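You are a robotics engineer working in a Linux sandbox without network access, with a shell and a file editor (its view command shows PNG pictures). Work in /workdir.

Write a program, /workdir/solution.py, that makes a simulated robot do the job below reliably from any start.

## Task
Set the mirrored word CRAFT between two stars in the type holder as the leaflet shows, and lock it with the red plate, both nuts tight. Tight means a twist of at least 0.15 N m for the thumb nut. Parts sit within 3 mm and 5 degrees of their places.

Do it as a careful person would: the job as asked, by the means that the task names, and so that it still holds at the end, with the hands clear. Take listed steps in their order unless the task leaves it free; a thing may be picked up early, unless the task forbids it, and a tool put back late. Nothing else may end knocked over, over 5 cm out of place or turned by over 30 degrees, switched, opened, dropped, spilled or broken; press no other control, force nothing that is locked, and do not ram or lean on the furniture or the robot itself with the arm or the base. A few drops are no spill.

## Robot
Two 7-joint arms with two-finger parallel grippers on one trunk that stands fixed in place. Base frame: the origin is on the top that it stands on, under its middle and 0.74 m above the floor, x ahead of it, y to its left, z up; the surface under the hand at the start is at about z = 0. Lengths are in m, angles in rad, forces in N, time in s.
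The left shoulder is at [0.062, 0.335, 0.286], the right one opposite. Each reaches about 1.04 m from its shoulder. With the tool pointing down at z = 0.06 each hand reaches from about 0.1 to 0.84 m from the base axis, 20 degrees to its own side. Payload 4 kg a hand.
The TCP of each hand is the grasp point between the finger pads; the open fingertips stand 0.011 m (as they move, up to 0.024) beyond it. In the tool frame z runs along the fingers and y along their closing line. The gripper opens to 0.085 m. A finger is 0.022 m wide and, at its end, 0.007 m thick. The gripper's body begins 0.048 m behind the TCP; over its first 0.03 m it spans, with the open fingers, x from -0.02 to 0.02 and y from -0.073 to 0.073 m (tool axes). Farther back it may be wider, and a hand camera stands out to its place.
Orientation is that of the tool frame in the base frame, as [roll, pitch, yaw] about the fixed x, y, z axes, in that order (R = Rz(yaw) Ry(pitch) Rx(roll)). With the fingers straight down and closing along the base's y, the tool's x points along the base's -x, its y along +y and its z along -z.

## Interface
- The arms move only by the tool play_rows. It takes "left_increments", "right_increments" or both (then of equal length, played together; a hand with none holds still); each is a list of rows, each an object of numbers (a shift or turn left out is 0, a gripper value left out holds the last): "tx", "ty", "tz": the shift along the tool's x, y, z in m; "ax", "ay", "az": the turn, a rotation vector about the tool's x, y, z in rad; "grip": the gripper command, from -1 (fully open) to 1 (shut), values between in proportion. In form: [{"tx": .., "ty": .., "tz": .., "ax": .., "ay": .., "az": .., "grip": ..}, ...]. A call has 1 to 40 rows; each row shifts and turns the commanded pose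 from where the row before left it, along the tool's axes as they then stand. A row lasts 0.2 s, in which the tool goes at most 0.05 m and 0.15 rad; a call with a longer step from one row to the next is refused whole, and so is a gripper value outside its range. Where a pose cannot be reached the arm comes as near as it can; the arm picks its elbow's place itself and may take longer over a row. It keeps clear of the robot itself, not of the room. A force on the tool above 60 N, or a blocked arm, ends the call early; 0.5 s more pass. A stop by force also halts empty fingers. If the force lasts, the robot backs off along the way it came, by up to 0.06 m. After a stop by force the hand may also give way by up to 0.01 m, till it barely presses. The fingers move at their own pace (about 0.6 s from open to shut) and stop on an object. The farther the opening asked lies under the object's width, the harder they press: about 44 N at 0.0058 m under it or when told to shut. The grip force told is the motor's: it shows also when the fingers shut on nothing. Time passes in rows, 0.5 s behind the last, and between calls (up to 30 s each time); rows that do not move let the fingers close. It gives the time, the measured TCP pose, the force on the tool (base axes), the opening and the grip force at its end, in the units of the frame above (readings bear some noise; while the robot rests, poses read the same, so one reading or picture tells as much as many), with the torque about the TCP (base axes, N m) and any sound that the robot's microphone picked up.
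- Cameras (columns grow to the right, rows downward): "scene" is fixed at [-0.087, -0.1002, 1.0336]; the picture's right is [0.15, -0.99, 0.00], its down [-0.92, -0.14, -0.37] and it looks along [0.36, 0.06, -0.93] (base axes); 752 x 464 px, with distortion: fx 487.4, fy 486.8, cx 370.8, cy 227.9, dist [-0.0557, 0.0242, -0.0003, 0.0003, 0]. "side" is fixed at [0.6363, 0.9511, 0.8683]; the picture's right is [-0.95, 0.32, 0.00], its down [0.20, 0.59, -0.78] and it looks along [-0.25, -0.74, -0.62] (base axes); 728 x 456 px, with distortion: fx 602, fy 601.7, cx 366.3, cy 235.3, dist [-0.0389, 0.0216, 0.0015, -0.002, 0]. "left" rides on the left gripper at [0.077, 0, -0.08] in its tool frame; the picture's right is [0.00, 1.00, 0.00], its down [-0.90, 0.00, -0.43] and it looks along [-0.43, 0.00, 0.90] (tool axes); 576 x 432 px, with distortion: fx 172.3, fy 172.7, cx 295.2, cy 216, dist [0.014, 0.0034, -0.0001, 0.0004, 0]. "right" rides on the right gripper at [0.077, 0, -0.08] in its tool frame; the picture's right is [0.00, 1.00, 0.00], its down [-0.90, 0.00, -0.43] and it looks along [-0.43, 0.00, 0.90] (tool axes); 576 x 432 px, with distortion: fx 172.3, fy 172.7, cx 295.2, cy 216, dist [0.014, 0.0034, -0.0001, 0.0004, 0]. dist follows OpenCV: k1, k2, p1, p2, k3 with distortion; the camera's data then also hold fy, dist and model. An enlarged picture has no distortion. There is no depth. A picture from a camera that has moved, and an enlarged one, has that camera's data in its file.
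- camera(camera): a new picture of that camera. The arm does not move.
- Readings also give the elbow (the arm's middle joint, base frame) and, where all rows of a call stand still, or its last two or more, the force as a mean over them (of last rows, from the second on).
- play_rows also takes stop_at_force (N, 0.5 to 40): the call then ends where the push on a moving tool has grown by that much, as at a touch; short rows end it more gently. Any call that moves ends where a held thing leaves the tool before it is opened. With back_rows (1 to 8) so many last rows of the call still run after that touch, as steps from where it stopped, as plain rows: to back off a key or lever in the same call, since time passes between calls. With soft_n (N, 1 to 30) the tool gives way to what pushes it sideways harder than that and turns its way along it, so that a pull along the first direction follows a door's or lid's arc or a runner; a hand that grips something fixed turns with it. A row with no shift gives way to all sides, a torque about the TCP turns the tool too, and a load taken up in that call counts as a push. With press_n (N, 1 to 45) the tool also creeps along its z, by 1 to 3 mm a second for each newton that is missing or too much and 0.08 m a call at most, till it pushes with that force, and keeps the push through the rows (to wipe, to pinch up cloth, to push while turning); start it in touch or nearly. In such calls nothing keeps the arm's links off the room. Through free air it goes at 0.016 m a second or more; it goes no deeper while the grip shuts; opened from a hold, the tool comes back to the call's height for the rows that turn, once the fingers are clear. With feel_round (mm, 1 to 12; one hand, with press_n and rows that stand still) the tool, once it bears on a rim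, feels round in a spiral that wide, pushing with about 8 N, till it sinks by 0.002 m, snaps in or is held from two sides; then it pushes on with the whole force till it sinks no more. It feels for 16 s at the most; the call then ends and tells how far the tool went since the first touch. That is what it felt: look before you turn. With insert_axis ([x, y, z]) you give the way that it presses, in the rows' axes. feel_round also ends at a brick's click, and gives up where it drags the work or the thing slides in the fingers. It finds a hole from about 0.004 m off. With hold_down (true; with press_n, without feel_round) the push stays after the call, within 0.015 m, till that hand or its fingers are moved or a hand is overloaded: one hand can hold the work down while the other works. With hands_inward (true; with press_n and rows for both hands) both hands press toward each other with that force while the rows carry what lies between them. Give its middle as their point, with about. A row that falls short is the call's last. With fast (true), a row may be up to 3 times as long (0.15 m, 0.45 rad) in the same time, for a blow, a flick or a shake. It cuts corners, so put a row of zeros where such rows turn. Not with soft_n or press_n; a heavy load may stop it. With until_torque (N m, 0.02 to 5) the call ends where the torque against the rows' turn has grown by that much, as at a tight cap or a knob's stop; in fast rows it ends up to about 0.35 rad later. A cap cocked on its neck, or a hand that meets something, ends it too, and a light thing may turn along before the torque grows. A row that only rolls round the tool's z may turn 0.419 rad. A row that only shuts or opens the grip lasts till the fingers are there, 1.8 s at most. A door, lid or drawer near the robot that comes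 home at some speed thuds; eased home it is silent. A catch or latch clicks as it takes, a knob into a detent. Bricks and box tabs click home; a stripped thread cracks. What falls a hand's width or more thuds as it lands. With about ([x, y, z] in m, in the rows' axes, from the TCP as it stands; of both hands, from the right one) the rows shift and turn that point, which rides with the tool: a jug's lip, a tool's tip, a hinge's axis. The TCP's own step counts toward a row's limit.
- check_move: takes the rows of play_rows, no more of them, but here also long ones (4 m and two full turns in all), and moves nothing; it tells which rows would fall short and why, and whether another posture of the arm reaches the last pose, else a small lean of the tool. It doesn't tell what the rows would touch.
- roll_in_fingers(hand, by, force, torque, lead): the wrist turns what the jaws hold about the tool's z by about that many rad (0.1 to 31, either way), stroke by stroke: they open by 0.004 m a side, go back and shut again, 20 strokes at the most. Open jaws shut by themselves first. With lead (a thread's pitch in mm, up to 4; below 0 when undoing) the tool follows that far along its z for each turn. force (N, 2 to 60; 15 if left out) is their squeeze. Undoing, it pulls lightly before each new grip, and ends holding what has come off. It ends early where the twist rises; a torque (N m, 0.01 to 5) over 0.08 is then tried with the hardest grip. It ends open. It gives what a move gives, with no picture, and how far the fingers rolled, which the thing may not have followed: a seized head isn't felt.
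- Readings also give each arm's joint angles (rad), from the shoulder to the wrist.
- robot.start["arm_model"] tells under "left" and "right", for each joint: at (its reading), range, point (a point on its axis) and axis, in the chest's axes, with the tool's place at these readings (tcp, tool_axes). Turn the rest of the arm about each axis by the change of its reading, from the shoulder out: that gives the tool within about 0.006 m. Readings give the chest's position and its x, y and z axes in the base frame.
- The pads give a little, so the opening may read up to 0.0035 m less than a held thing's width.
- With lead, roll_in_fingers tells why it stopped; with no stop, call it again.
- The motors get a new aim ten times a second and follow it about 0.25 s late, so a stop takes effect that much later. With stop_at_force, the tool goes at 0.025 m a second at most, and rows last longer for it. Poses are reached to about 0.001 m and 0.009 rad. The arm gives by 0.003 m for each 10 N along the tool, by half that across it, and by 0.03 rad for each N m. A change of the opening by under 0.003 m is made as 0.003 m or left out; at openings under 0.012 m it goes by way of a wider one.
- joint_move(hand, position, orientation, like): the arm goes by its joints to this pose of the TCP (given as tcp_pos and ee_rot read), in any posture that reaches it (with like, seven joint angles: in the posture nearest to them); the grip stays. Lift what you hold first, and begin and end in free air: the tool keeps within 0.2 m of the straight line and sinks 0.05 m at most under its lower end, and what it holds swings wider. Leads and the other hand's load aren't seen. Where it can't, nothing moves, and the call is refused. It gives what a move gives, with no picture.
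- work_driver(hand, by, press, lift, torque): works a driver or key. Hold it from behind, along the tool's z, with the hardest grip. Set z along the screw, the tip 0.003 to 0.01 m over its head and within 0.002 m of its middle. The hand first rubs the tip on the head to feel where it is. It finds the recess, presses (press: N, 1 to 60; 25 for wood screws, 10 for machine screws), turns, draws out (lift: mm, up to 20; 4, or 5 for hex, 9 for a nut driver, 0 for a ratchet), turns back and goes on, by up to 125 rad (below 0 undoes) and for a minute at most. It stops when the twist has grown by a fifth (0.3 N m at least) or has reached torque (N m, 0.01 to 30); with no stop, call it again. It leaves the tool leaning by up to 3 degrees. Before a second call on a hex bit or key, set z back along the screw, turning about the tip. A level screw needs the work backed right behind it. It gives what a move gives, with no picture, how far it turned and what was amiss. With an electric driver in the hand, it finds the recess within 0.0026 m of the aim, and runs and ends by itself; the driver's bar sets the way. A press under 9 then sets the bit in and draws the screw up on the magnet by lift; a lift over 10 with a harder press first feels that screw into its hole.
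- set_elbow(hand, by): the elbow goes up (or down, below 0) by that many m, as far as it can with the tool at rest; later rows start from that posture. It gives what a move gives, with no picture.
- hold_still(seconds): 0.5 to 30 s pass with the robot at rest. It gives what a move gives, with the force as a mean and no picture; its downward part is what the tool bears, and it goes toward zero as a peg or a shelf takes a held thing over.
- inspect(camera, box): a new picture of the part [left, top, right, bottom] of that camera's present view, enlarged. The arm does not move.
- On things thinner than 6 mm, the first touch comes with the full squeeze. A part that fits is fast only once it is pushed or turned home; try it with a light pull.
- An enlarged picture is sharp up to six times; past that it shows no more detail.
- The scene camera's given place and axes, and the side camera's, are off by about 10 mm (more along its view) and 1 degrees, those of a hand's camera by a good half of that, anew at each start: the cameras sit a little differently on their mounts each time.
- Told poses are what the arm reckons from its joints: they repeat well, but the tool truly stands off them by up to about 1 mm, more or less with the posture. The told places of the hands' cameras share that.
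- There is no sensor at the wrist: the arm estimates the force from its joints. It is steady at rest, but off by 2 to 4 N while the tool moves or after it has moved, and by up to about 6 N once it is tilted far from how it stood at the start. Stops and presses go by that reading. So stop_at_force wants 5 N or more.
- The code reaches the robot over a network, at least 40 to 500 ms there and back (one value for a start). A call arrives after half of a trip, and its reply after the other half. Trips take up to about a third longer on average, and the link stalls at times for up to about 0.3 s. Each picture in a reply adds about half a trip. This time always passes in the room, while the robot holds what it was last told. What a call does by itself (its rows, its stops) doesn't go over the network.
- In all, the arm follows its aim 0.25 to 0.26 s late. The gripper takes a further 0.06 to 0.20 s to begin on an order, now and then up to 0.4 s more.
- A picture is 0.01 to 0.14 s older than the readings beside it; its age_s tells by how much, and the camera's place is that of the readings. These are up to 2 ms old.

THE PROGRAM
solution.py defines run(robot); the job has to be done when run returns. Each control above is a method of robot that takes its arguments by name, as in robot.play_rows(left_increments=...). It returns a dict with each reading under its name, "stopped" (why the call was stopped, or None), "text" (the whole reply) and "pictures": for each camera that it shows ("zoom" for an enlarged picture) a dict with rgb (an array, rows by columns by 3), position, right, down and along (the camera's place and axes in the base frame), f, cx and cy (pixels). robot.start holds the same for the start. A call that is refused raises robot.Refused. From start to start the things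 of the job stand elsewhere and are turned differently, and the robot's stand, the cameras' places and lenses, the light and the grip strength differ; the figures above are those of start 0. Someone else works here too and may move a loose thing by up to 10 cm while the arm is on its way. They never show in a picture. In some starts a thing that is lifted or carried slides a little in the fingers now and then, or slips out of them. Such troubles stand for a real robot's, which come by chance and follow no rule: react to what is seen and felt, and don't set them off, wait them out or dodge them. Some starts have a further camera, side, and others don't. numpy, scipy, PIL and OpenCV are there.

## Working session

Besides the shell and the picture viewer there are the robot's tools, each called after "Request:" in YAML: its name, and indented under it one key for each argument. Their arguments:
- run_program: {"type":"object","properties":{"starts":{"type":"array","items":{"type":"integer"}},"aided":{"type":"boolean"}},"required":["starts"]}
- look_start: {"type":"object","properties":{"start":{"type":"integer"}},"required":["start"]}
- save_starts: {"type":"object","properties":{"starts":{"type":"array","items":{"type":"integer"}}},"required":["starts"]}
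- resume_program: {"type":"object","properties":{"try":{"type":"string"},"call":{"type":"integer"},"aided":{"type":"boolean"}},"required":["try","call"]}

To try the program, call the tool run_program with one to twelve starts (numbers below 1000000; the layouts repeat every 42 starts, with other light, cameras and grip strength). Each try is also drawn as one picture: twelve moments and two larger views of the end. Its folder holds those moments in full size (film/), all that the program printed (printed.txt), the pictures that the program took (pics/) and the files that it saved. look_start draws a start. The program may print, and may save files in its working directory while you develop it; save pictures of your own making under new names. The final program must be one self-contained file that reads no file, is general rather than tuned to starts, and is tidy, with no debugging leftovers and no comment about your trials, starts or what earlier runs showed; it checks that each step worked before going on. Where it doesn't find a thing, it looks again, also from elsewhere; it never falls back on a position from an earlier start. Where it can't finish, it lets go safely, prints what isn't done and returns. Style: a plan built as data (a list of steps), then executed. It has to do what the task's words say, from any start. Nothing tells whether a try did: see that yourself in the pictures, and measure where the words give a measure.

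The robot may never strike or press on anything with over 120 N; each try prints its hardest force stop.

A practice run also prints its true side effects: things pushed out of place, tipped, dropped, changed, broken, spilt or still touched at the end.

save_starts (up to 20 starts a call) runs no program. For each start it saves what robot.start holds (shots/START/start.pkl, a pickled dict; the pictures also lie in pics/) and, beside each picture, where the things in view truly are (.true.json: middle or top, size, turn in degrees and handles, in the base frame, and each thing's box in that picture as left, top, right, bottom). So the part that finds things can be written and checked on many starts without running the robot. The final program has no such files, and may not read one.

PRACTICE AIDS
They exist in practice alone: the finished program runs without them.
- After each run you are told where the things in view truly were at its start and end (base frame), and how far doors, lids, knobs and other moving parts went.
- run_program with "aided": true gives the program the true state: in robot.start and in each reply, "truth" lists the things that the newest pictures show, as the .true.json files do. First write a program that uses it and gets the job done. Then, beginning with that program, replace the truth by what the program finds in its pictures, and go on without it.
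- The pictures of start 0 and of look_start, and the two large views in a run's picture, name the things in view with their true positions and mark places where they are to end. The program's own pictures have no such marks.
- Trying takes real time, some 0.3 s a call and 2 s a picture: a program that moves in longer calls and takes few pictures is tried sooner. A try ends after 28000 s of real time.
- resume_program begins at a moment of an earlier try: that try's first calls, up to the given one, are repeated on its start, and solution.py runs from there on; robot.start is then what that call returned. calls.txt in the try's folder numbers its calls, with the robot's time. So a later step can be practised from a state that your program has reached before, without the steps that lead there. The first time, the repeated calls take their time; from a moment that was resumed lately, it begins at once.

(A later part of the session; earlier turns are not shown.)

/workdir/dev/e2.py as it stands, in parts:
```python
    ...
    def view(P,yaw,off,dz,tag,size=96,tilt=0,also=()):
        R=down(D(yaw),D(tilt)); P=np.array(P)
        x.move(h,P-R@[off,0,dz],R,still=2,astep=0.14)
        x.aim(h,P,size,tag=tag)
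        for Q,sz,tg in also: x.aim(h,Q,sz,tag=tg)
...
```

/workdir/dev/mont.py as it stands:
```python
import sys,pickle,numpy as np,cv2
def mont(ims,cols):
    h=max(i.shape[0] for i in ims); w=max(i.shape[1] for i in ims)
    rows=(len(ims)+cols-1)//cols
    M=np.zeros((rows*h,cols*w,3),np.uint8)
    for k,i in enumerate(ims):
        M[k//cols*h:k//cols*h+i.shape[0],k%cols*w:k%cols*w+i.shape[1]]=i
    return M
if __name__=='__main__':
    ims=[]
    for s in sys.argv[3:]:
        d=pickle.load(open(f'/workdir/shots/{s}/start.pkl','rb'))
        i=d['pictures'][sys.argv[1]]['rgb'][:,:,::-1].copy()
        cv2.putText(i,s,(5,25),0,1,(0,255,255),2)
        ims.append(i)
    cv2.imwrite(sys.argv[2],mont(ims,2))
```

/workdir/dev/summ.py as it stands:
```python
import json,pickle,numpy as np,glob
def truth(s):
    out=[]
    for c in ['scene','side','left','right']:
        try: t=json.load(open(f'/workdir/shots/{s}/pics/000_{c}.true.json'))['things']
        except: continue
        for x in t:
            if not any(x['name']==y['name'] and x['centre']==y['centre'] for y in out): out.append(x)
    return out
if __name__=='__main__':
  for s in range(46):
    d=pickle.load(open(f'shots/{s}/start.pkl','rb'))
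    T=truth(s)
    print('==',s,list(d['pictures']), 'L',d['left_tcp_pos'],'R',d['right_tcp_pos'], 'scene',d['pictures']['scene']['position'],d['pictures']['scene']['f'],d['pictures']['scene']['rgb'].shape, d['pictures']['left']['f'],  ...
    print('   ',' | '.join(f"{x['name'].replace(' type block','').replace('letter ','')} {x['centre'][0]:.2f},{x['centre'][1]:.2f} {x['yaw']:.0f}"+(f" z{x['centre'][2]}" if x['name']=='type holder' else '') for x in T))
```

View /workdir/v/a.png

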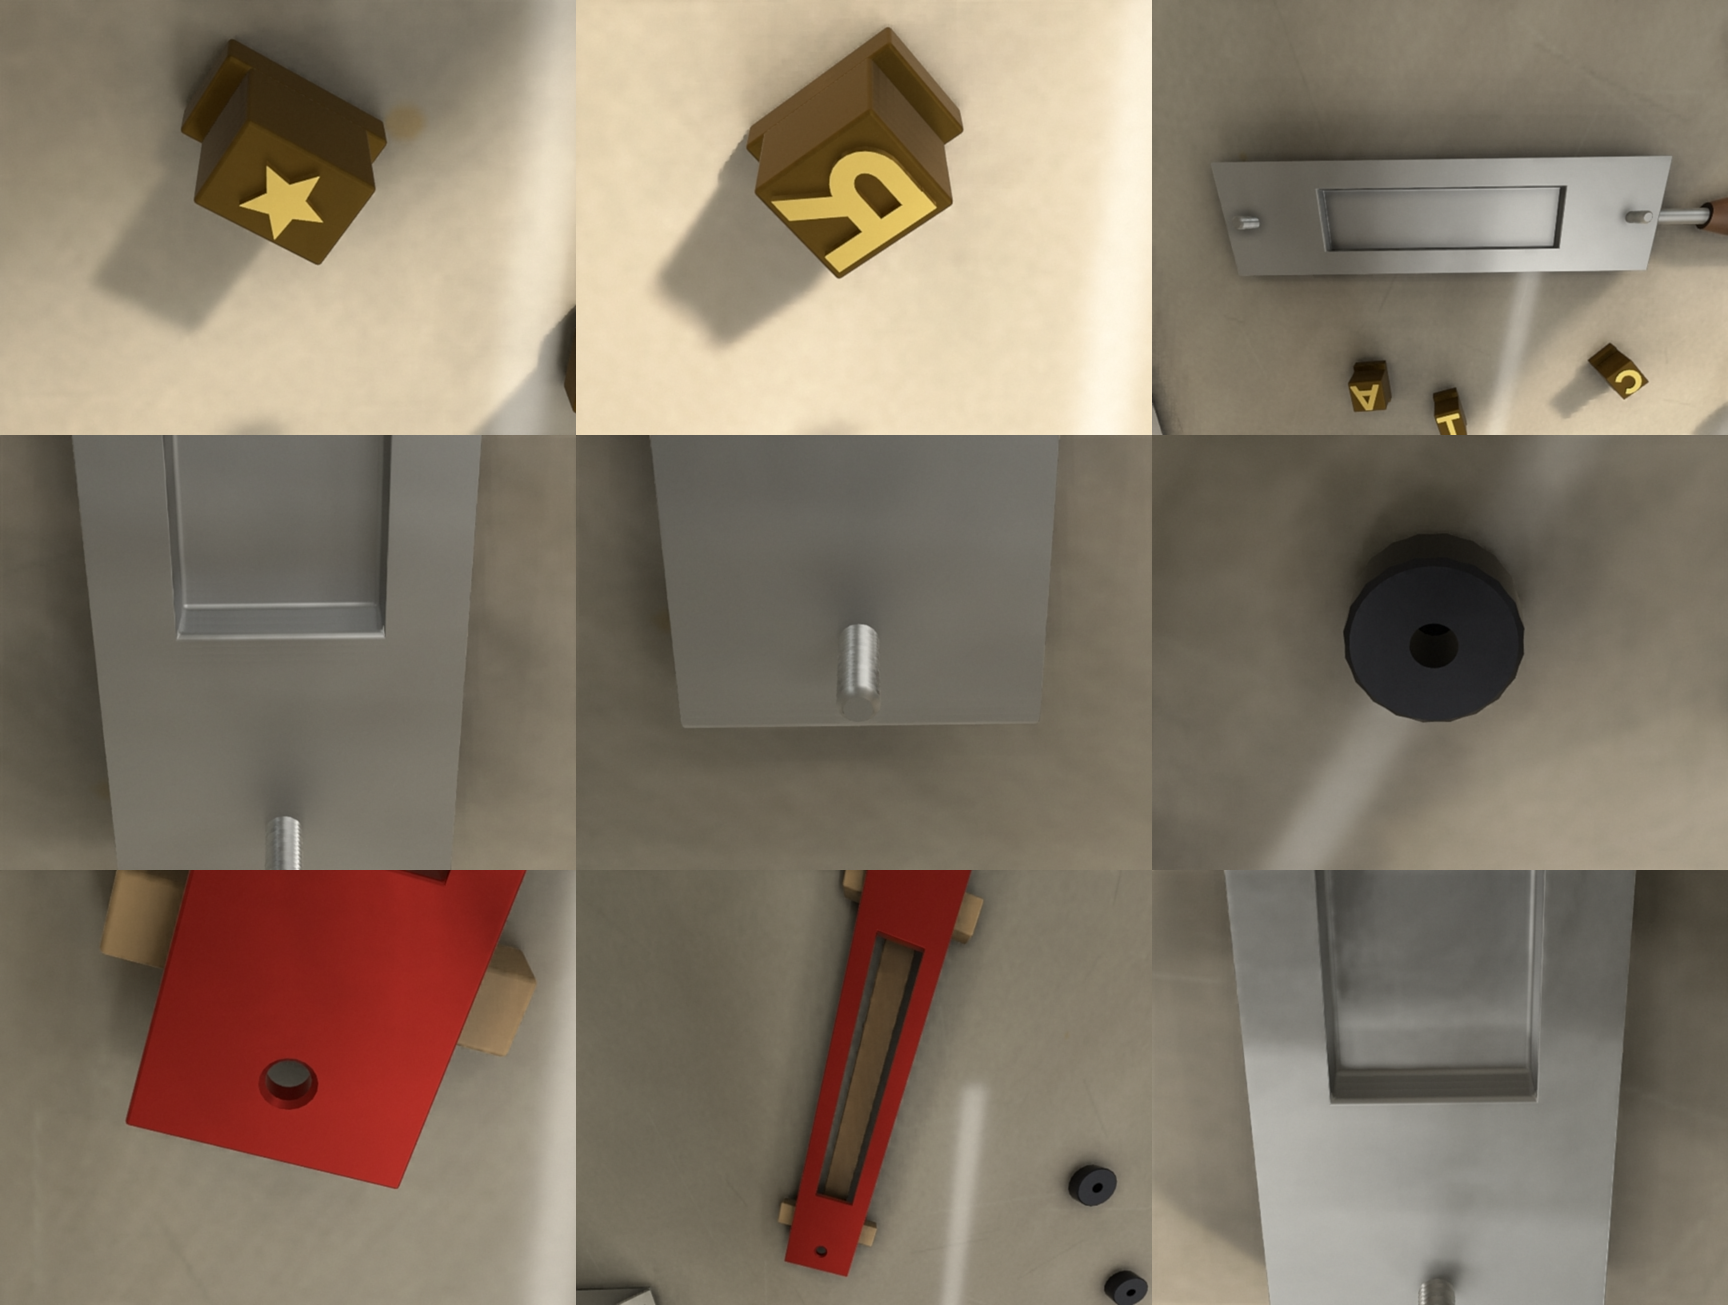

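```bash
cd /workdir; python3 - <<'E'
import pickle,cv2,sys,numpy as np
sys.path.insert(0,'dev')
from mont import mont
L=pickle.load(open('runs/009_start0/log.pkl','rb'))
for i,e in enumerate(L): print(i,e['cam'],e['tag'],e['box'],np.round(e['read']['left_tcp_pos'],3),np.round(e['read']['left_ee_rot'],2))
L8=pickle.load(open('runs/008_start0/log.pkl','rb'))
for i,e in enumerate(L8): print(i,e['cam'],e['tag'],e['box'],np.round(e['read']['left_tcp_pos'],3),e['read']['left_grip_width'])
cv2.imwrite('v/a.png',mont([e['pic']['rgb'][:,:,::-1] for e in L][:12],3))
E
```

```text
0 left pole None [0.4  0.05 0.25] [-3.14  0.78  0.  ]
1 left pole [192, 168, 432, 348] [0.4  0.05 0.25] [-3.14  0.78  0.  ]
2 left pole None [0.25  0.2   0.251] [3.14 0.79 0.52]
3 left pole [195, 163, 435, 343] [0.25  0.2   0.251] [3.14 0.79 0.52]
4 left leaf None [0.33  0.05  0.251] [-3.14  0.   -3.14]
5 left leaf None [0.36  0.051 0.251] [-3.14 -0.35  3.14]
6 side side None [0.36  0.051 0.251] [-3.14 -0.35  3.14]
7 scene scene None [0.36  0.051 0.251] [-3.14 -0.35  3.14]
8 side side [200, 0, 440, 150] [0.36  0.051 0.251] [-3.14 -0.35  3.14]
9 left track [246, 130, 342, 202] [0.279 0.101 0.071] [-3.14  0.   -1.57]
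10 left track [246, 130, 342, 202] [0.279 0.101 0.071] [-3.14  0.   -1.57]
11 left track [246, 130, 342, 202] [0.279 0.101 0.071] [-3.14  0.   -1.57]
12 left track [246, 130, 342, 202] [0.28  0.1   0.071] [-3.14  0.   -1.57]
13 left track [246, 130, 342, 202] [0.28  0.1   0.071] [-3.14  0.   -1.57]
14 left track [246, 130, 342, 202] [0.28  0.1   0.071] [-3.14  0.   -1.57]
15 left track [246, 130, 342, 202] [0.279 0.101 0.071] [-3.14  0.   -1.57]
16 left track [246, 130, 342, 202] [0.279 0.101 0.071] [-3.14  0.   -1.57]
17 left track [246, 130, 342, 202] [0.28  0.101 0.066] [ 3.14  0.   -1.57]
18 left track [246, 130, 342, 202] [0.279 0.101 0.071] [-3.14  0.   -1.57]
19 left track [246, 130, 342, 202] [0.282 0.1   0.071] [ 3.14  0.   -1.57]
20 left track [246, 130, 342, 202] [0.279 0.101 0.071] [-3.14  0.   -1.57]
21 left track [246, 130, 342, 202] [0.279 0.1   0.101] [-3.14  0.   -1.57]
22 left track [246, 130, 342, 202] [0.279 0.101 0.071] [ 3.14  0.   -1.57]
23 scene  None [ 0.242 -0.036  0.101] [ 3.14 -0.   -1.45]
0 left  [240, 200, 336, 272] [0.54  0.053 0.306] 0.0853
1 left  [240, 200, 336, 272] [0.36 0.03 0.33] 0.0853
2 left  [240, 200, 336, 272] [0.3   0.201 0.15 ] 0.0853
3 left  [240, 200, 336, 272] [0.3   0.201 0.15 ] 0.0603
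4 left g0.06 [200, 210, 392, 354] [0.3   0.201 0.15 ] 0.0603
5 left  [240, 200, 336, 272] [0.3   0.201 0.15 ] 0.0405
6 left g0.04 [200, 210, 392, 354] [0.3   0.201 0.15 ] 0.0405
7 left  [240, 200, 336, 272] [0.3   0.201 0.15 ] 0.0304
8 left g0.03 [200, 210, 392, 354] [0.3   0.201 0.15 ] 0.0304
9 left  [240, 200, 336, 272] [0.3   0.201 0.15 ] 0.0224
10 left g0.022 [200, 210, 392, 354] [0.3   0.201 0.15 ] 0.0224
11 left  [240, 200, 336, 272] [0.3   0.201 0.15 ] 0.0125
12 left g0.012 [200, 210, 392, 354] [0.3   0.201 0.15 ] 0.0125
13 left  [240, 200, 336, 272] [0.3   0.201 0.15 ] 0.0
14 left g0 [200, 210, 392, 354] [0.3   0.201 0.15 ] 0.0
15 left  [240, 200, 336, 272] [ 0.3  -0.    0.15] 0.04
16 scene  None [ 0.298 -0.02   0.12 ] 0.0
```

View /workdir/v/a.png

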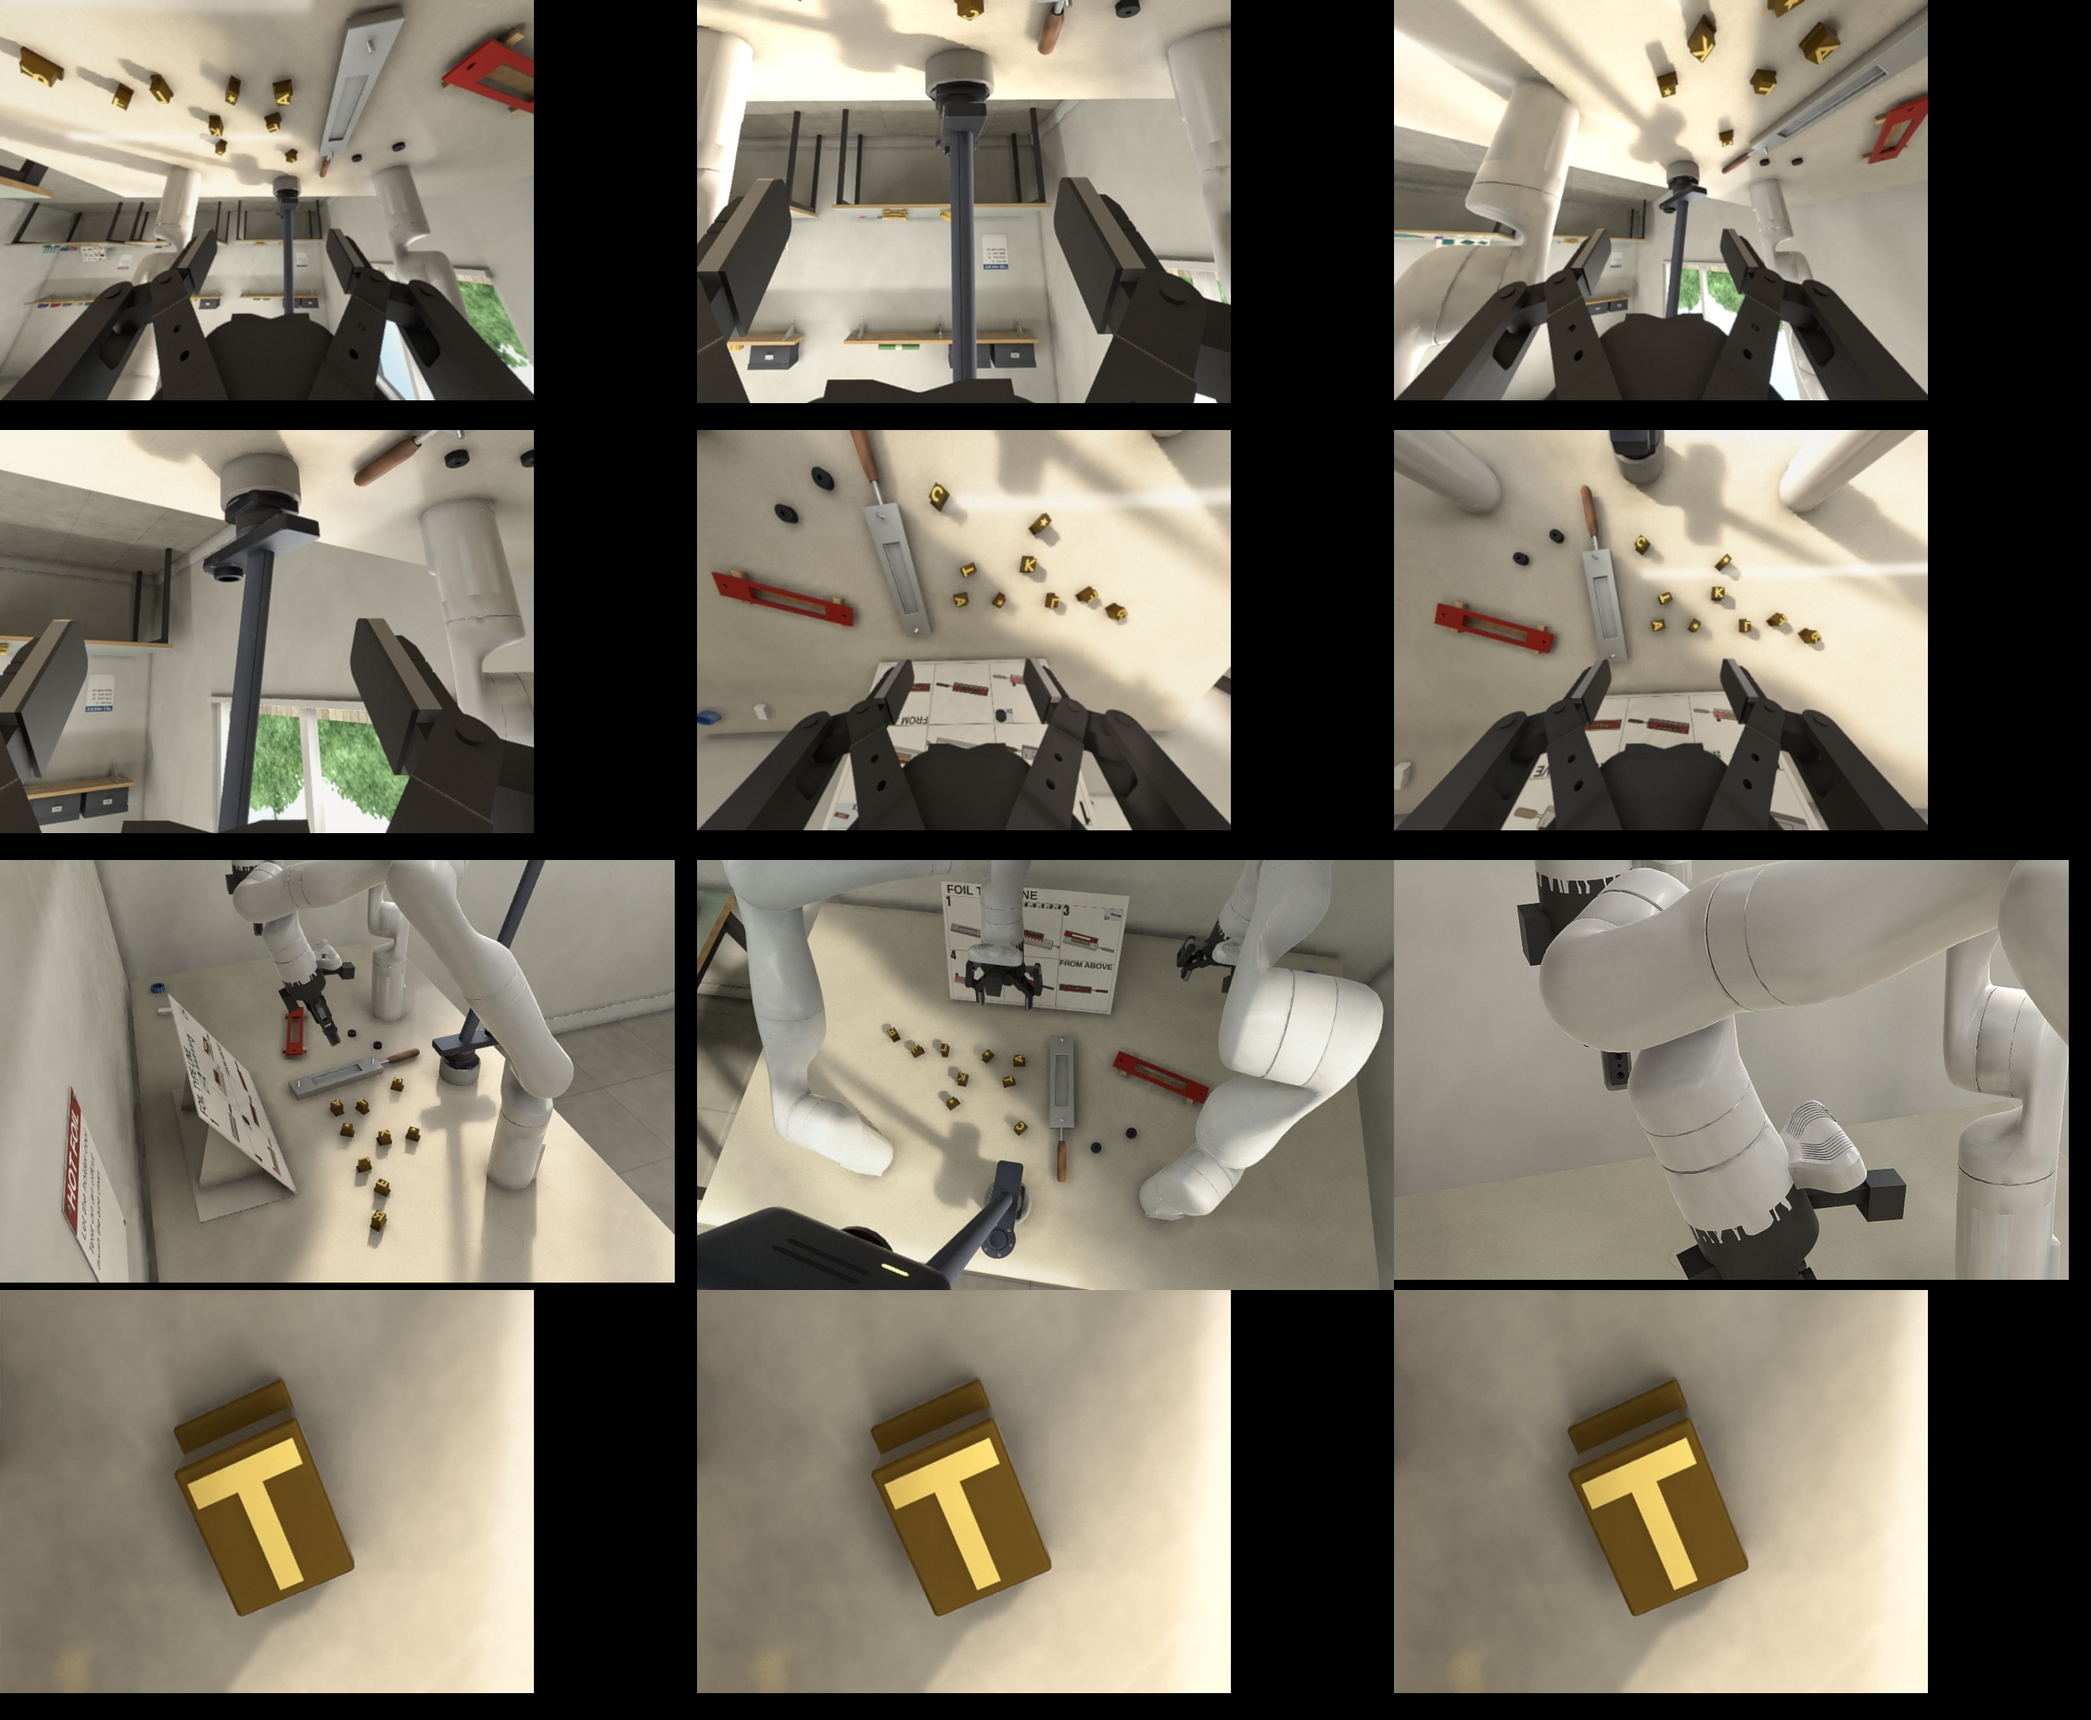

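```bash
cd /workdir; cat > dev/p0_models.py <<'E'
"""Set the mirrored word CRAFT between two stars in the type holder and lock it with plate and nuts.

The job is the list of steps in PLAN at the end of this file.  Things are found by matching their
look in the pictures, and are then measured by fitting their edges in enlarged hand-camera pictures.
Poses are 4 x 4 matrices in the base frame; lengths are in m, except in the models, which are in mm.
"""
from dataclasses import dataclass, field
from itertools import product

import cv2
import numpy as np
from scipy.spatial.transform import Rotation

MM = 0.001
WORD = "*CRAFT*"


# ---------------------------------------------------------------- poses

def shift(x=0.0, y=0.0, z=0.0):
    pose = np.eye(4)
    pose[:3, 3] = x, y, z
    return pose


def turn(x=0.0, y=0.0, z=0.0):
    pose = np.eye(4)
    pose[:3, :3] = Rotation.from_rotvec([x, y, z]).as_matrix()
    return pose


def nudge(step):
    """The pose given by three shifts and a rotation vector."""
    return shift(*step[:3]) @ turn(*step[3:6])


def step_between(a, b):
    """The shifts and the rotation vector, in a's axes, that lead from a to b."""
    change = inverse(a) @ b
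    return np.r_[change[:3, 3], Rotation.from_matrix(change[:3, :3]).as_rotvec()]


def inverse(pose):
    return np.linalg.inv(pose)


def carry(pose, points):
    return np.asarray(points) @ pose[:3, :3].T + pose[:3, 3]


def heading(pose):
    """The turn of a pose about the vertical, read from its y axis, which a tilt leaves level."""
    return np.arctan2(-pose[0, 1], pose[1, 1])


def upright(pose, z):
    """The pose laid flat at height z."""
    return shift(pose[0, 3], pose[1, 3], z) @ turn(z=heading(pose))


def apart(a, b):
    """The level distance between two poses."""
    return np.hypot(*(a[:2, 3] - b[:2, 3]))


def wrap(angle):
    return (angle + np.pi) % (2 * np.pi) - np.pi


# ---------------------------------------------------------------- what the things are like (mm)

TABLE, BROWN, GOLD = (190, 180, 158), (90, 64, 22), (215, 180, 85)
STEEL, SHADE, WOOD, OAK = (160, 161, 160), (110, 110, 110), (135, 85, 52), (150, 120, 85)
RED, BLACK, PAPER = (135, 28, 24), (32, 32, 36), (205, 200, 190)
ALWAYS, FACING, AVERTED = 0, 1, -1      # when an edge shows, by how the face under it is turned to the camera

GLYPHS = {      # outlines as they stand mirrored on the blocks, holes after the outer line
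    "*": [[(r * np.sin(k * np.pi / 5), r * np.cos(k * np.pi / 5)) for k, r in enumerate((6.63, 2.99) * 5)]],
    "C": [[(-1.23, 8.98), (-4.1, 7.97), (-6.16, 6.1), (-3.82, 3.5), (-2.29, 4.91), (-0.82, 5.4), (0.67, 5.24),
           (2.03, 4.44), (3.18, 2.95), (3.8, 1.03), (3.8, -1.03), (3.18, -2.95), (2.03, -4.44), (0.67, -5.24),
           (-0.82, -5.4), (-2.29, -4.91), (-3.82, -3.5), (-6.16, -6.1), (-4.1, -7.97), (-1.23, -8.98),
           (1.78, -8.66), (4.39, -7.14), (6.33, -4.65), (7.33, -1.6), (7.33, 1.6), (6.33, 4.65), (4.39, 7.14),
           (1.78, 8.66)]],
    "R": [[(7.93, 9.11), (-0.92, 9.0), (-2.31, 8.83), (-3.62, 8.41), (-4.82, 7.72), (-5.86, 6.76), (-6.58, 5.62),
           (-7.0, 4.29), (-7.03, 2.86), (-6.64, 1.49), (-5.92, 0.33), (-4.85, -0.72), (-3.05, -1.69),
           (-7.87, -9.11), (-3.71, -9.11), (0.95, -1.97), (4.41, -1.97), (4.41, -9.11), (7.93, -9.11)],
          [(-3.5, 3.82), (-3.17, 4.45), (-2.55, 4.99), (-1.48, 5.45), (4.41, 5.45), (4.41, 1.55), (-1.47, 1.55),
           (-2.66, 2.07), (-3.21, 2.64), (-3.47, 3.14)]],
    "A": [[(-2.06, 9.08), (-9.39, -9.08), (-5.6, -9.08), (-4.1, -5.35), (4.1, -5.35), (5.6, -9.08), (9.39, -9.08),
           (2.06, 9.08)], [(0, 4.87), (2.7, -1.85), (-2.7, -1.85)]],
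    "F": [[(-7.05, 9.03), (-7.05, 5.5), (3.34, 5.5), (3.34, 1.36), (-3.88, 1.36), (-3.88, -2.15), (3.34, -2.15),
           (3.34, -9.03), (6.85, -9.03), (6.85, 9.03)]],
    "T": [[(-7.6, 9.05), (-7.6, 5.5), (-1.78, 5.5), (-1.78, -9.05), (1.78, -9.05), (1.78, 5.5), (7.6, 5.5),
           (7.6, 9.05)]],
    "K": [[(-8.75, 9.08), (2.19, 0), (-8.75, -9.08), (-3.28, -9.08), (4.74, -2.4), (4.74, -9.08), (8.23, -9.08),
           (8.23, 9.08), (4.74, 9.08), (4.74, 2.4), (-3.28, 9.08)]],
    "L": [[(6.06, 9.05), (2.57, 9.05), (2.57, -5.49), (-6.1, -5.49), (-6.1, -9.05), (6.06, -9.05)]],
}
BLOCK_WIDTH = {"*": 16, "C": 19, "R": 20, "A": 22, "F": 17, "T": 18, "K": 21, "L": 15}
BLOCK_BODY, BLOCK_FOOT, FOOT_TOP, BODY_TOP, GLYPH_TOP = 22, 30, 8, 26.7, 28
SLOT_LENGTH, SLOT_WIDTH, SLOT_FLOOR, HOLDER_TOP = 132, 31.4, 12.5, 20
STUD_X, STUD_TOP = 102, 38
PLATE_WIDTH, PLATE_THICK, REST_TOP = 44, 6, 12
NUT_WIDTH, NUT_TOP = 24.4, 12
LEAFLET_SLOPE = np.radians(60)


def rectangle(length, width, x=0, y=0):
    return np.array([(-1, -1), (1, -1), (1, 1), (-1, 1)]) * (length / 2, width / 2) + (x, y)


def circle(diameter, x=0, y=0, corners=20):
    angles = np.arange(corners) * 2 * np.pi / corners
    return np.c_[np.cos(angles), np.sin(angles)] * diameter / 2 + (x, y)


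def stroke(start, end, width):
    start, end = np.array(start, float), np.array(end, float)
    side = (end - start)[::-1] * (-1, 1) * width / 2 / np.linalg.norm(end - start)
    return np.array([start - side, end - side, end + side, start + side])


def rim(corners, z, contrast=(0, 0, 0), shows=ALWAYS, piece=3.0, hole=False):
    """Cut an outline into pieces, one row each: middle, half span, outward normal, contrast, when it shows.

    The contrast is the colour of the material less that of what lies beside it, or zero if that varies.
    """
    corners = np.array(corners, float)
    following = np.roll(corners, -1, 0)
    clockwise = np.sum(corners[:, 0] * following[:, 1] - corners[:, 1] * following[:, 0]) < 0
    outward = -1 if clockwise != hole else 1
    contrast = np.array(contrast) / max(np.linalg.norm(contrast), 1)
    rows = []
    for a, b in zip(corners, following):
        length = np.linalg.norm(b - a)
        count = max(1, round(length / piece))
        normal = outward * np.array([b[1] - a[1], a[0] - b[0], 0]) / length
        for k in range(count):
            middle, span = a + (b - a) * (k + 0.5) / count, (b - a) * 0.35 / count
            rows.append([*np.r_[middle, z, span, 0] * MM, *normal, *contrast, shows])
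    return np.array(rows)


@dataclass
class Solid:
    """A box with rounded edges: the pose of its middle, the half sizes of its core, the radius round that."""
    pose: np.ndarray
    half: np.ndarray
    radius: float = 0.0

    def at(self, pose):
        return Solid(pose @ self.pose, self.half, self.radius)

    def corners(self):
        return carry(self.pose, np.array(list(product((-1, 1), repeat=3))) * (self.half + self.radius))

    def distance(self, points):
        beyond = np.abs((points - self.pose[:3, 3]) @ self.pose[:3, :3]) - self.half
        return np.linalg.norm(np.maximum(beyond, 0), axis=-1) + np.minimum(beyond.max(-1), 0) - self.radius


def cuboid(xs, ys, zs, radius=0):
    """The solid that spans these ranges (mm)."""
    low, high = np.array([xs, ys, zs], float).T * MM
    return Solid(shift(*(low + high) / 2), np.abs(high - low) / 2 - radius * MM, radius * MM)


@dataclass(eq=False)
class Model:
    """A kind of thing, in a frame at the middle of its underside."""
    name: str
    window: tuple           # middle x, height, length and width of the plane patch in which its look is given
    paint: list             # background colour, then (outlines, colour) layers
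    solids: list = field(default_factory=list)
    edges: np.ndarray = None
    repeat: float = 2 * np.pi       # the turn after which it looks the same again
    slope: float = 0.0


def block_model(glyph):
    width = BLOCK_WIDTH[glyph]
    dark = np.subtract(BROWN, TABLE)
    edges = [rim(line, GLYPH_TOP, np.subtract(GOLD, BROWN), hole=k > 0) for k, line in enumerate(GLYPHS[glyph])]
    edges += [rim(rectangle(width, BLOCK_BODY), BODY_TOP, dark, AVERTED, 5),
              rim(rectangle(width, BLOCK_FOOT), 0, dark, FACING, 5)]
    across = (-width / 2, width / 2)
    return Model(glyph, (0, GLYPH_TOP, width, BLOCK_BODY), [BROWN, (GLYPHS[glyph], GOLD)],
                 [cuboid(across, (-BLOCK_BODY / 2, BLOCK_BODY / 2), (0, GLYPH_TOP)),
                  cuboid(across, (-BLOCK_FOOT / 2, BLOCK_FOOT / 2), (0, FOOT_TOP))], np.vstack(edges))


BLOCKS = {glyph: block_model(glyph) for glyph in GLYPHS}
ANY_BLOCK = Model("block", (0, 18, 48, 48), [TABLE, ([circle(29)], BROWN), ([circle(14)], (140, 108, 48))], repeat=0)
HOLDER = Model(
    "holder", (60, HOLDER_TOP, 384, 84),
    [TABLE, ([rectangle(236, 56), rectangle(36, 8, 135)], STEEL), ([rectangle(SLOT_LENGTH, SLOT_WIDTH)], SHADE),
     ([rectangle(SLOT_LENGTH - 4, SLOT_WIDTH - 4)], STEEL), ([rectangle(90, 19, 195)], WOOD)],
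    [cuboid((-118, 118), (-28, 28), (0, HOLDER_TOP)), cuboid((118, 241), (-11, 11), (0, 22)),
     *(cuboid((x - 3, x + 3), (-3, 3), (0, STUD_TOP)) for x in (-STUD_X, STUD_X))],
    np.vstack([rim(rectangle(235.6, 55.9), HOLDER_TOP, shows=AVERTED, piece=8),
               rim(rectangle(SLOT_LENGTH, SLOT_WIDTH), HOLDER_TOP, (1, 1, 1), FACING, 8, hole=True)]))
PLATE = Model(
    "plate", (0, PLATE_THICK, 260, 72),
    [TABLE, ([rectangle(232, PLATE_WIDTH)], RED), ([rectangle(SLOT_LENGTH, 23.5)], OAK)],
    [cuboid((-116, 116), (-PLATE_WIDTH / 2, PLATE_WIDTH / 2), (0, PLATE_THICK))],
    np.vstack([rim(outline, z, (1, -2, -1), shows, 8, hole)
               for outline, hole in ((rectangle(232, PLATE_WIDTH), False), (rectangle(SLOT_LENGTH, 23.5), True))
               for z, shows in ((PLATE_THICK, AVERTED), (0, FACING))]), repeat=np.pi)
NUT = Model(
    "nut", (0, 8, 44, 44), [TABLE, ([circle(26)], BLACK)],
    [cuboid((-12, 12), (-12, 12), (0, NUT_TOP))],
    np.vstack([rim(circle(NUT_WIDTH), z, (-1, -1, -1), shows, 4) for z, shows in ((NUT_TOP, AVERTED), (0, FACING))]),
    repeat=0)
LEAFLET = Model(
    "leaflet", (0, 132, 416, 300),
    [PAPER, ([stroke((-198, 135), (8, 135), 17), stroke((71, -26), (201, -26), 13), stroke((-47, 113), (65, 113), 10),
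              *(rectangle(9, 18, x, y) for x, y in ((-198, 109), (-60, 108), (78, 108), (-197, -25)))], (125, 122, 118)),
     ([stroke((-197, 48), (-115, 34), 22), stroke((-62, 40), (20, 26), 22), stroke((77, 30), (159, 16), 20),
       stroke((-198, -92), (-116, -104), 22)], STEEL),
     ([stroke((-112, 33), (-76, 27), 8), stroke((26, -91), (60, -97), 8), stroke((165, -93), (201, -93), 8),
       stroke((-28, 43), (27, 40), 16)], WOOD),
     ([stroke((77, 53), (159, 40), 14), stroke((-198, -85), (-116, -98), 8)], RED),
     ([stroke((-62, -75), (20, -90), 22), stroke((75, -93), (157, -93), 20)], (105, 52, 40)),
     ([circle(24, -85, -27)], BLACK)],
    [Solid(shift(z=0.132) @ turn(x=LEAFLET_SLOPE), np.array([0.21, 0.153, 0.004])),
     cuboid((-210, 210), (-76, 117), (0, 10)), cuboid((-210, 210), (20, 90), (0, 160))], slope=LEAFLET_SLOPE)
E
cat > dev/p1_vision.py <<'E'


# ---------------------------------------------------------------- seeing

class View:
    """A picture with the pose of its camera.  What the given solids hide in it is left out of account."""

    def __init__(self, picture, correction=np.eye(4), hidden=()):
        told = shift(*picture["position"])
        axes = np.array([picture["right"], picture["down"], picture["along"]]).T
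        told[:3, :3] = Rotation.from_matrix(axes).as_matrix()
        self.told, self.pose = told, told @ correction
        self.focus = np.array([picture["f"], picture.get("fy", picture["f"])])
        self.centre = np.array([picture["cx"], picture["cy"]])
        self.lens = picture.get("dist", np.zeros(5))
        self.rgb = np.asarray(picture["rgb"], np.float32)
        self.clear = np.ones(self.rgb.shape[:2], np.uint8)
        for solid in hidden:
            self.hide(solid)

    def hide(self, solid):
        corners = solid.corners()
        if self.depth(corners).min() > 0.004:
            hull = cv2.convexHull(self.pixels(corners).astype(np.int32))
            cv2.fillConvexPoly(self.clear, hull, 0)

    def depth(self, points):
        return (points - self.pose[:3, 3]) @ self.pose[:3, 2]

    def pixels(self, points, pose=None):
        pose = self.pose if pose is None else pose
        local = (points - pose[:3, 3]) @ pose[:3, :3]
        flat = local[..., :2] / np.maximum(local[..., 2:], 0.001)
        square = np.minimum((flat * flat).sum(-1, keepdims=True), 5.0)
        return flat * (1 + square * (self.lens[0] + square * self.lens[1])) * self.focus + self.centre

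    def read(self, image, pixels):
        """The image's values at a grid of pixels, and which of them are in plain view."""
        pixels = np.clip(pixels, -9, 9999).astype(np.float32)
        values = cv2.remap(image, pixels, None, cv2.INTER_LINEAR, borderMode=cv2.BORDER_REPLICATE)
        return values, cv2.remap(self.clear, pixels, None, cv2.INTER_NEAREST) > 0

    def shows(self, points):
        """Which of the points are in plain view."""
        return self.read(self.rgb, self.pixels(np.atleast_2d(points))[None])[1][0]

    def smoothed(self, size, point):
        """The picture's tones with no detail finer than the given size at that point."""
        pixels = size * self.focus[0] / np.linalg.norm(point - self.pose[:3, 3])
        return cv2.GaussianBlur(tones(self.rgb), (0, 0), max(0.4 * pixels, 0.3))


def tones(rgb):
    """Lightness, redness and yellowness on a log scale, so that exposure and colour cast only add a constant."""
    mix = np.array([[0.33, 0.34, 0.33], [2.0, -2.0, 0.0], [1.0, 1.0, -2.0]], np.float32)
    return np.log(np.asarray(rgb, np.float32) + 15) @ mix.T


def pattern(model, cell):
    """The model's look in tones, on a grid of the given cell size."""
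    middle, _, length, width = model.window
    size = np.round(np.array([length, width]) * MM / cell).astype(int)
    canvas = np.full((size[1] * 4, size[0] * 4, 3), model.paint[0], np.uint8)
    for outlines, colour in model.paint[1:]:
        lines = [(np.array(line) - (middle, 0)) * 4 * MM / cell + size * 2 - 0.5 for line in outlines]
        cv2.fillPoly(canvas, [np.round(line * 16).astype(np.int32) for line in lines], colour, cv2.LINE_AA, 4)
    look = cv2.resize(cv2.GaussianBlur(tones(canvas), (0, 0), 1.5), tuple(size), interpolation=cv2.INTER_AREA)
    return look - look.mean((0, 1))


def likeness(view, image, model, look, pose, reach, cell):
    """How like the model the picture is (at most 1) when it is shifted from the pose by up to reach.

    Gives a grid of scores and the grid of the places that they are for.
    """
    middle = pose @ shift(model.window[0] * MM, 0, model.window[1] * MM)
    plane = middle @ turn(x=model.slope)
    counts = look.shape[1::-1] + 2 * np.ceil(np.ones(2) * reach / cell).astype(int)
    along, across = ((np.arange(n) - (n - 1) / 2) * cell for n in counts)
    grid = plane[:3, 3] + along[None, :, None] * plane[:3, 0] + across[:, None, None] * plane[:3, 1]
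    patch, seen = view.read(image, view.pixels(grid))
    patch[~seen] = np.median(patch[seen][::7], 0) if seen.any() else 0
    patch -= patch.mean((0, 1))
    rows, columns = look.shape[:2]

    def window_sums(table):
        return table[rows:, columns:] - table[rows:, :-columns] - table[:-rows, columns:] + table[:-rows, :-columns]

    sums, squares = map(window_sums, cv2.integral2(patch, sdepth=cv2.CV_64F))
    spread = (squares - sums * sums / (rows * columns)).sum(-1)
    scores = 2 * cv2.matchTemplate(patch, look, cv2.TM_CCORR) / (spread + (look * look).sum())
    places = (grid[:len(scores), :scores.shape[1]] + grid[rows - 1:, columns - 1:]) / 2
    if model.slope:
        rays = places - view.pose[:3, 3]
        places = places + rays * (middle[2, 3] - places[..., 2:]) / np.minimum(rays[..., 2:], -0.001)
    return scores, places - middle[:3, 3] + pose[:3, 3]


def best_match(view, models, poses, reach, cell):
    """The score, the model and the pose that suit the picture best among the models shifted from the poses."""
    image = view.smoothed(cell, poses[len(poses) // 2][:3, 3])
    best = (-1.0, None, None)
    for model in models:
        look = pattern(model, cell)
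        for pose in poses:
            scores, places = likeness(view, image, model, look, pose, reach, cell)
            top = np.unravel_index(scores.argmax(), scores.shape)
            if scores[top] > best[0]:
                best = (scores[top], model, shift(*places[top] - pose[:3, 3]) @ pose)
    return best


def turned(pose, span, step):
    """The pose turned about its z in steps, over the given span in all."""
    count = max(1, round(span / step))
    return [pose @ turn(z=(k - count // 2) * step) for k in range(count)]


def search(view, models, near, reach, cell, span=None):
    """Match in a coarse and a fine pass; span limits the turns that are tried round that of near."""
    model = models[0]
    step = min(np.radians(10), 6 * cell / (model.window[2] * MM))
    score, model, pose = best_match(view, models, turned(near, span or model.repeat, step), reach, cell)
    fine = turned(pose, 1.75 * step if model.repeat else 0, step / 4)
    return best_match(view, [model], fine, 3 * cell, cell / 2)


def spots(view, model, near, reach, least):
    """The poses of all the places that look like a small round model, the best first."""
    cell = 0.003
    image = view.smoothed(cell, near[:3, 3])
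    scores, places = likeness(view, image, model, pattern(model, cell), near, reach, cell)
    peaks = (scores >= cv2.dilate(scores, np.ones((13, 13), np.uint8))) & (scores > least)
    return [shift(*place) for place in places[peaks][np.argsort(-scores[peaks])]]


@dataclass
class Marks:
    """Where pieces of a model's edges were seen in a view."""
    view: View
    points: np.ndarray      # on the model
    pixels: np.ndarray
    normals: np.ndarray     # in the picture, scaled from pixels to m
    sought: int

    def misses(self, pose, camera=None):
        return ((self.view.pixels(carry(pose, self.points), camera) - self.pixels) * self.normals).sum(1)


def find_edges(view, edges, pose, span):
    """Seek each visible piece of edge within span of where the pose puts it."""
    middles = carry(pose, edges[:, :3])
    halves, outward = edges[:, 3:6] @ pose[:3, :3].T, edges[:, 6:9] @ pose[:3, :3].T
    facing = ((view.pose[:3, 3] - middles) * outward).sum(1)
    starts, ends = view.pixels(middles - halves), view.pixels(middles + halves)
    centres, lines = (starts + ends) / 2, ends - starts
    normals = lines[:, ::-1] * (-1, 1) / np.maximum(np.linalg.norm(lines, axis=1, keepdims=True), 1e-6)
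    normals *= np.sign(((view.pixels(middles + outward * MM) - centres) * normals).sum(1, keepdims=True))
    scale = view.focus[0] / np.maximum(view.depth(middles), 0.01)
    offsets = np.linspace(-1, 1, 41)
    extent = np.maximum(span * scale, 3.0)
    grid = (centres[:, None, None] + lines[:, None, None] * np.linspace(-0.5, 0.5, 15)[None, None, :, None]
            + (normals * extent[:, None])[:, None, None] * offsets[None, :, None, None])
    colours, seen = view.read(cv2.GaussianBlur(view.rgb, (0, 0), 0.9), grid.reshape(len(edges), -1, 2))
    sought = seen.all(1) & (facing * edges[:, 12] >= 0)
    profiles = colours.reshape(len(edges), len(offsets), -1, 3).mean(2)
    fall = -np.gradient(profiles, axis=1) / (extent[:, None, None] * (offsets[1] - offsets[0]))
    any_contrast = np.hypot(fall.mean(2), 2 * (fall[..., 0] - fall[..., 2]))
    strength = np.where(edges[:, 9:12].any(1)[:, None], (fall * edges[:, None, 9:12]).sum(2), any_contrast)
    peaks = (strength[:, 1:-1] >= strength[:, :-2]) & (strength[:, 1:-1] > strength[:, 2:])
    merit = np.where(peaks, strength[:, 1:-1] * (1 - 0.5 * offsets[1:-1] ** 2), 0)
    rows, top = np.arange(len(edges)), merit.argmax(1) + 1
    before, peak, after = (strength[rows, top + k] for k in (-1, 0, 1))
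    offset = offsets[top] + (offsets[1] - offsets[0]) * (after - before) / np.maximum(4 * peak - 2 * before - 2 * after, 1e-6)
    good = sought & (merit.max(1) > 0.8)
    pixels = centres + normals * (offset * extent)[:, None]
    return Marks(view, edges[good, :3], pixels[good], (normals / scale[:, None])[good], sought.sum())


def least_misses(misses, spread, tolerance):
    """Robust least squares: the change, of about the given spread or less, that makes the misses vanish."""
    change = np.zeros(len(spread))
    probes = np.diag(spread)
    slopes = np.array([(misses(probe * 0.01) - misses(-probe * 0.01)) * 50 for probe in probes]).T
    for _ in range(8):
        errors = misses(change * spread)
        weighted = slopes.T / (tolerance ** 2 + errors ** 2)
        change -= np.linalg.solve(weighted @ slopes + np.eye(len(spread)), weighted @ errors + change)
    return change * spread


def fit(views, edges, pose, spread, span=0.002):
    """Refine a pose by its edges.  Gives the pose, the share of the edges that agree, and the marks."""
    prior = pose
    for span in (span, span / 2, 0.0006):
        marks = [find_edges(view, edges, pose, span) for view in views]
        change = least_misses(lambda step: np.concatenate([m.misses(prior @ nudge(step)) for m in marks]),
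                              np.array(spread), span / 4)
        pose = prior @ nudge(change)
    agreeing = sum((np.abs(m.misses(pose)) < 0.0003).sum() for m in marks)
    return pose, agreeing / max(sum(m.sought for m in marks), 12), marks
E
cat > dev/t_wide.py <<'E'
import sys,time,pickle,json; sys.path.insert(0,'/workdir/dev')
exec(open('/workdir/dev/p0_models.py').read()+open('/workdir/dev/p1_vision.py').read())
from summ import truth
np.set_printoptions(precision=3,suppress=True,linewidth=170)
def tp(t,z=0): return shift(t['centre'][0],t['centre'][1],z)@turn(z=np.radians(t['yaw']))
def err(a,b,rep=2*np.pi): return '%4.0fmm %4.0fdeg'%(apart(a,b)*1000,np.degrees((heading(a)-heading(b)+rep/2)%rep-rep/2))
if __name__=='__main__':
  for s in range(int(sys.argv[1]),int(sys.argv[2])):
    d=pickle.load(open(f'/workdir/shots/{s}/start.pkl','rb')); T={t['name']:t for t in truth(s)}
    v=View(d['pictures']['scene']); t0=time.time(); mid=shift(0.45,0,0)
    h=search(v,[HOLDER],mid,0.45,0.005); t1=time.time()
    p=search(v,[PLATE],mid@shift(z=0.012),0.5,0.005); t2=time.time()
    poses=[turn(z=a)@shift(0,r,0) for a in np.radians(np.arange(-200,21,10)) for r in np.arange(.3,.8,.1)]
    l=best_match(v,[LEAFLET],poses,np.array([0.75,0.12]),0.008); l1=l[0]
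    for k in range(2): l=best_match(v,[LEAFLET],turned(l[2],0.2,0.03),0.03,0.004)
    t3=time.time()
    print(s,'holder %.2f'%h[0],err(h[2],tp(T['type holder'])@shift(-0.0605)),'| plate %.2f'%p[0],err(p[2],tp(T['keeper plate']),np.pi),'| leaflet %.2f %.2f'%(l1,l[0]),err(l[2],tp(T['leaflet'])@shift(0,-0.02)),'| t %.1f %.1f %.1f'%(t1-t0,t2-t1,t3-t2),flush=True)
E
python3 dev/t_wide.py 0 8
```

```text
0 holder 0.73   14mm    1deg | plate 0.79   10mm    1deg | leaflet 0.46 0.54    8mm    1deg | t 1.0 0.4 0.6
1 holder 0.77   20mm    1deg | plate 0.88   21mm    2deg | leaflet 0.50 0.57   21mm    2deg | t 1.0 0.4 0.6
2 holder 0.77   24mm    0deg | plate 0.93   27mm    0deg | leaflet 0.50 0.43   29mm    1deg | t 0.9 0.4 0.6
3 holder 0.77   28mm   -1deg | plate 0.94   24mm   -0deg | leaflet 0.48 0.49   29mm    1deg | t 1.0 0.4 0.6
4 holder 0.75   14mm    1deg | plate 0.92   16mm    2deg | leaflet 0.32 0.28  239mm  -24deg | t 1.0 0.4 0.6
5 holder 0.58  385mm  173deg | plate 0.91    2mm   -0deg | leaflet 0.59 0.61   11mm   -1deg | t 1.0 0.4 0.6
6 holder 0.76   25mm    2deg | plate 0.95   18mm    1deg | leaflet 0.28 0.29   25mm    2deg | t 1.0 0.4 0.6
7 holder 0.73   17mm   -0deg | plate 0.70   15mm   -0deg | leaflet 0.60 0.62   19mm    1deg | t 1.0 0.4 0.6
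```

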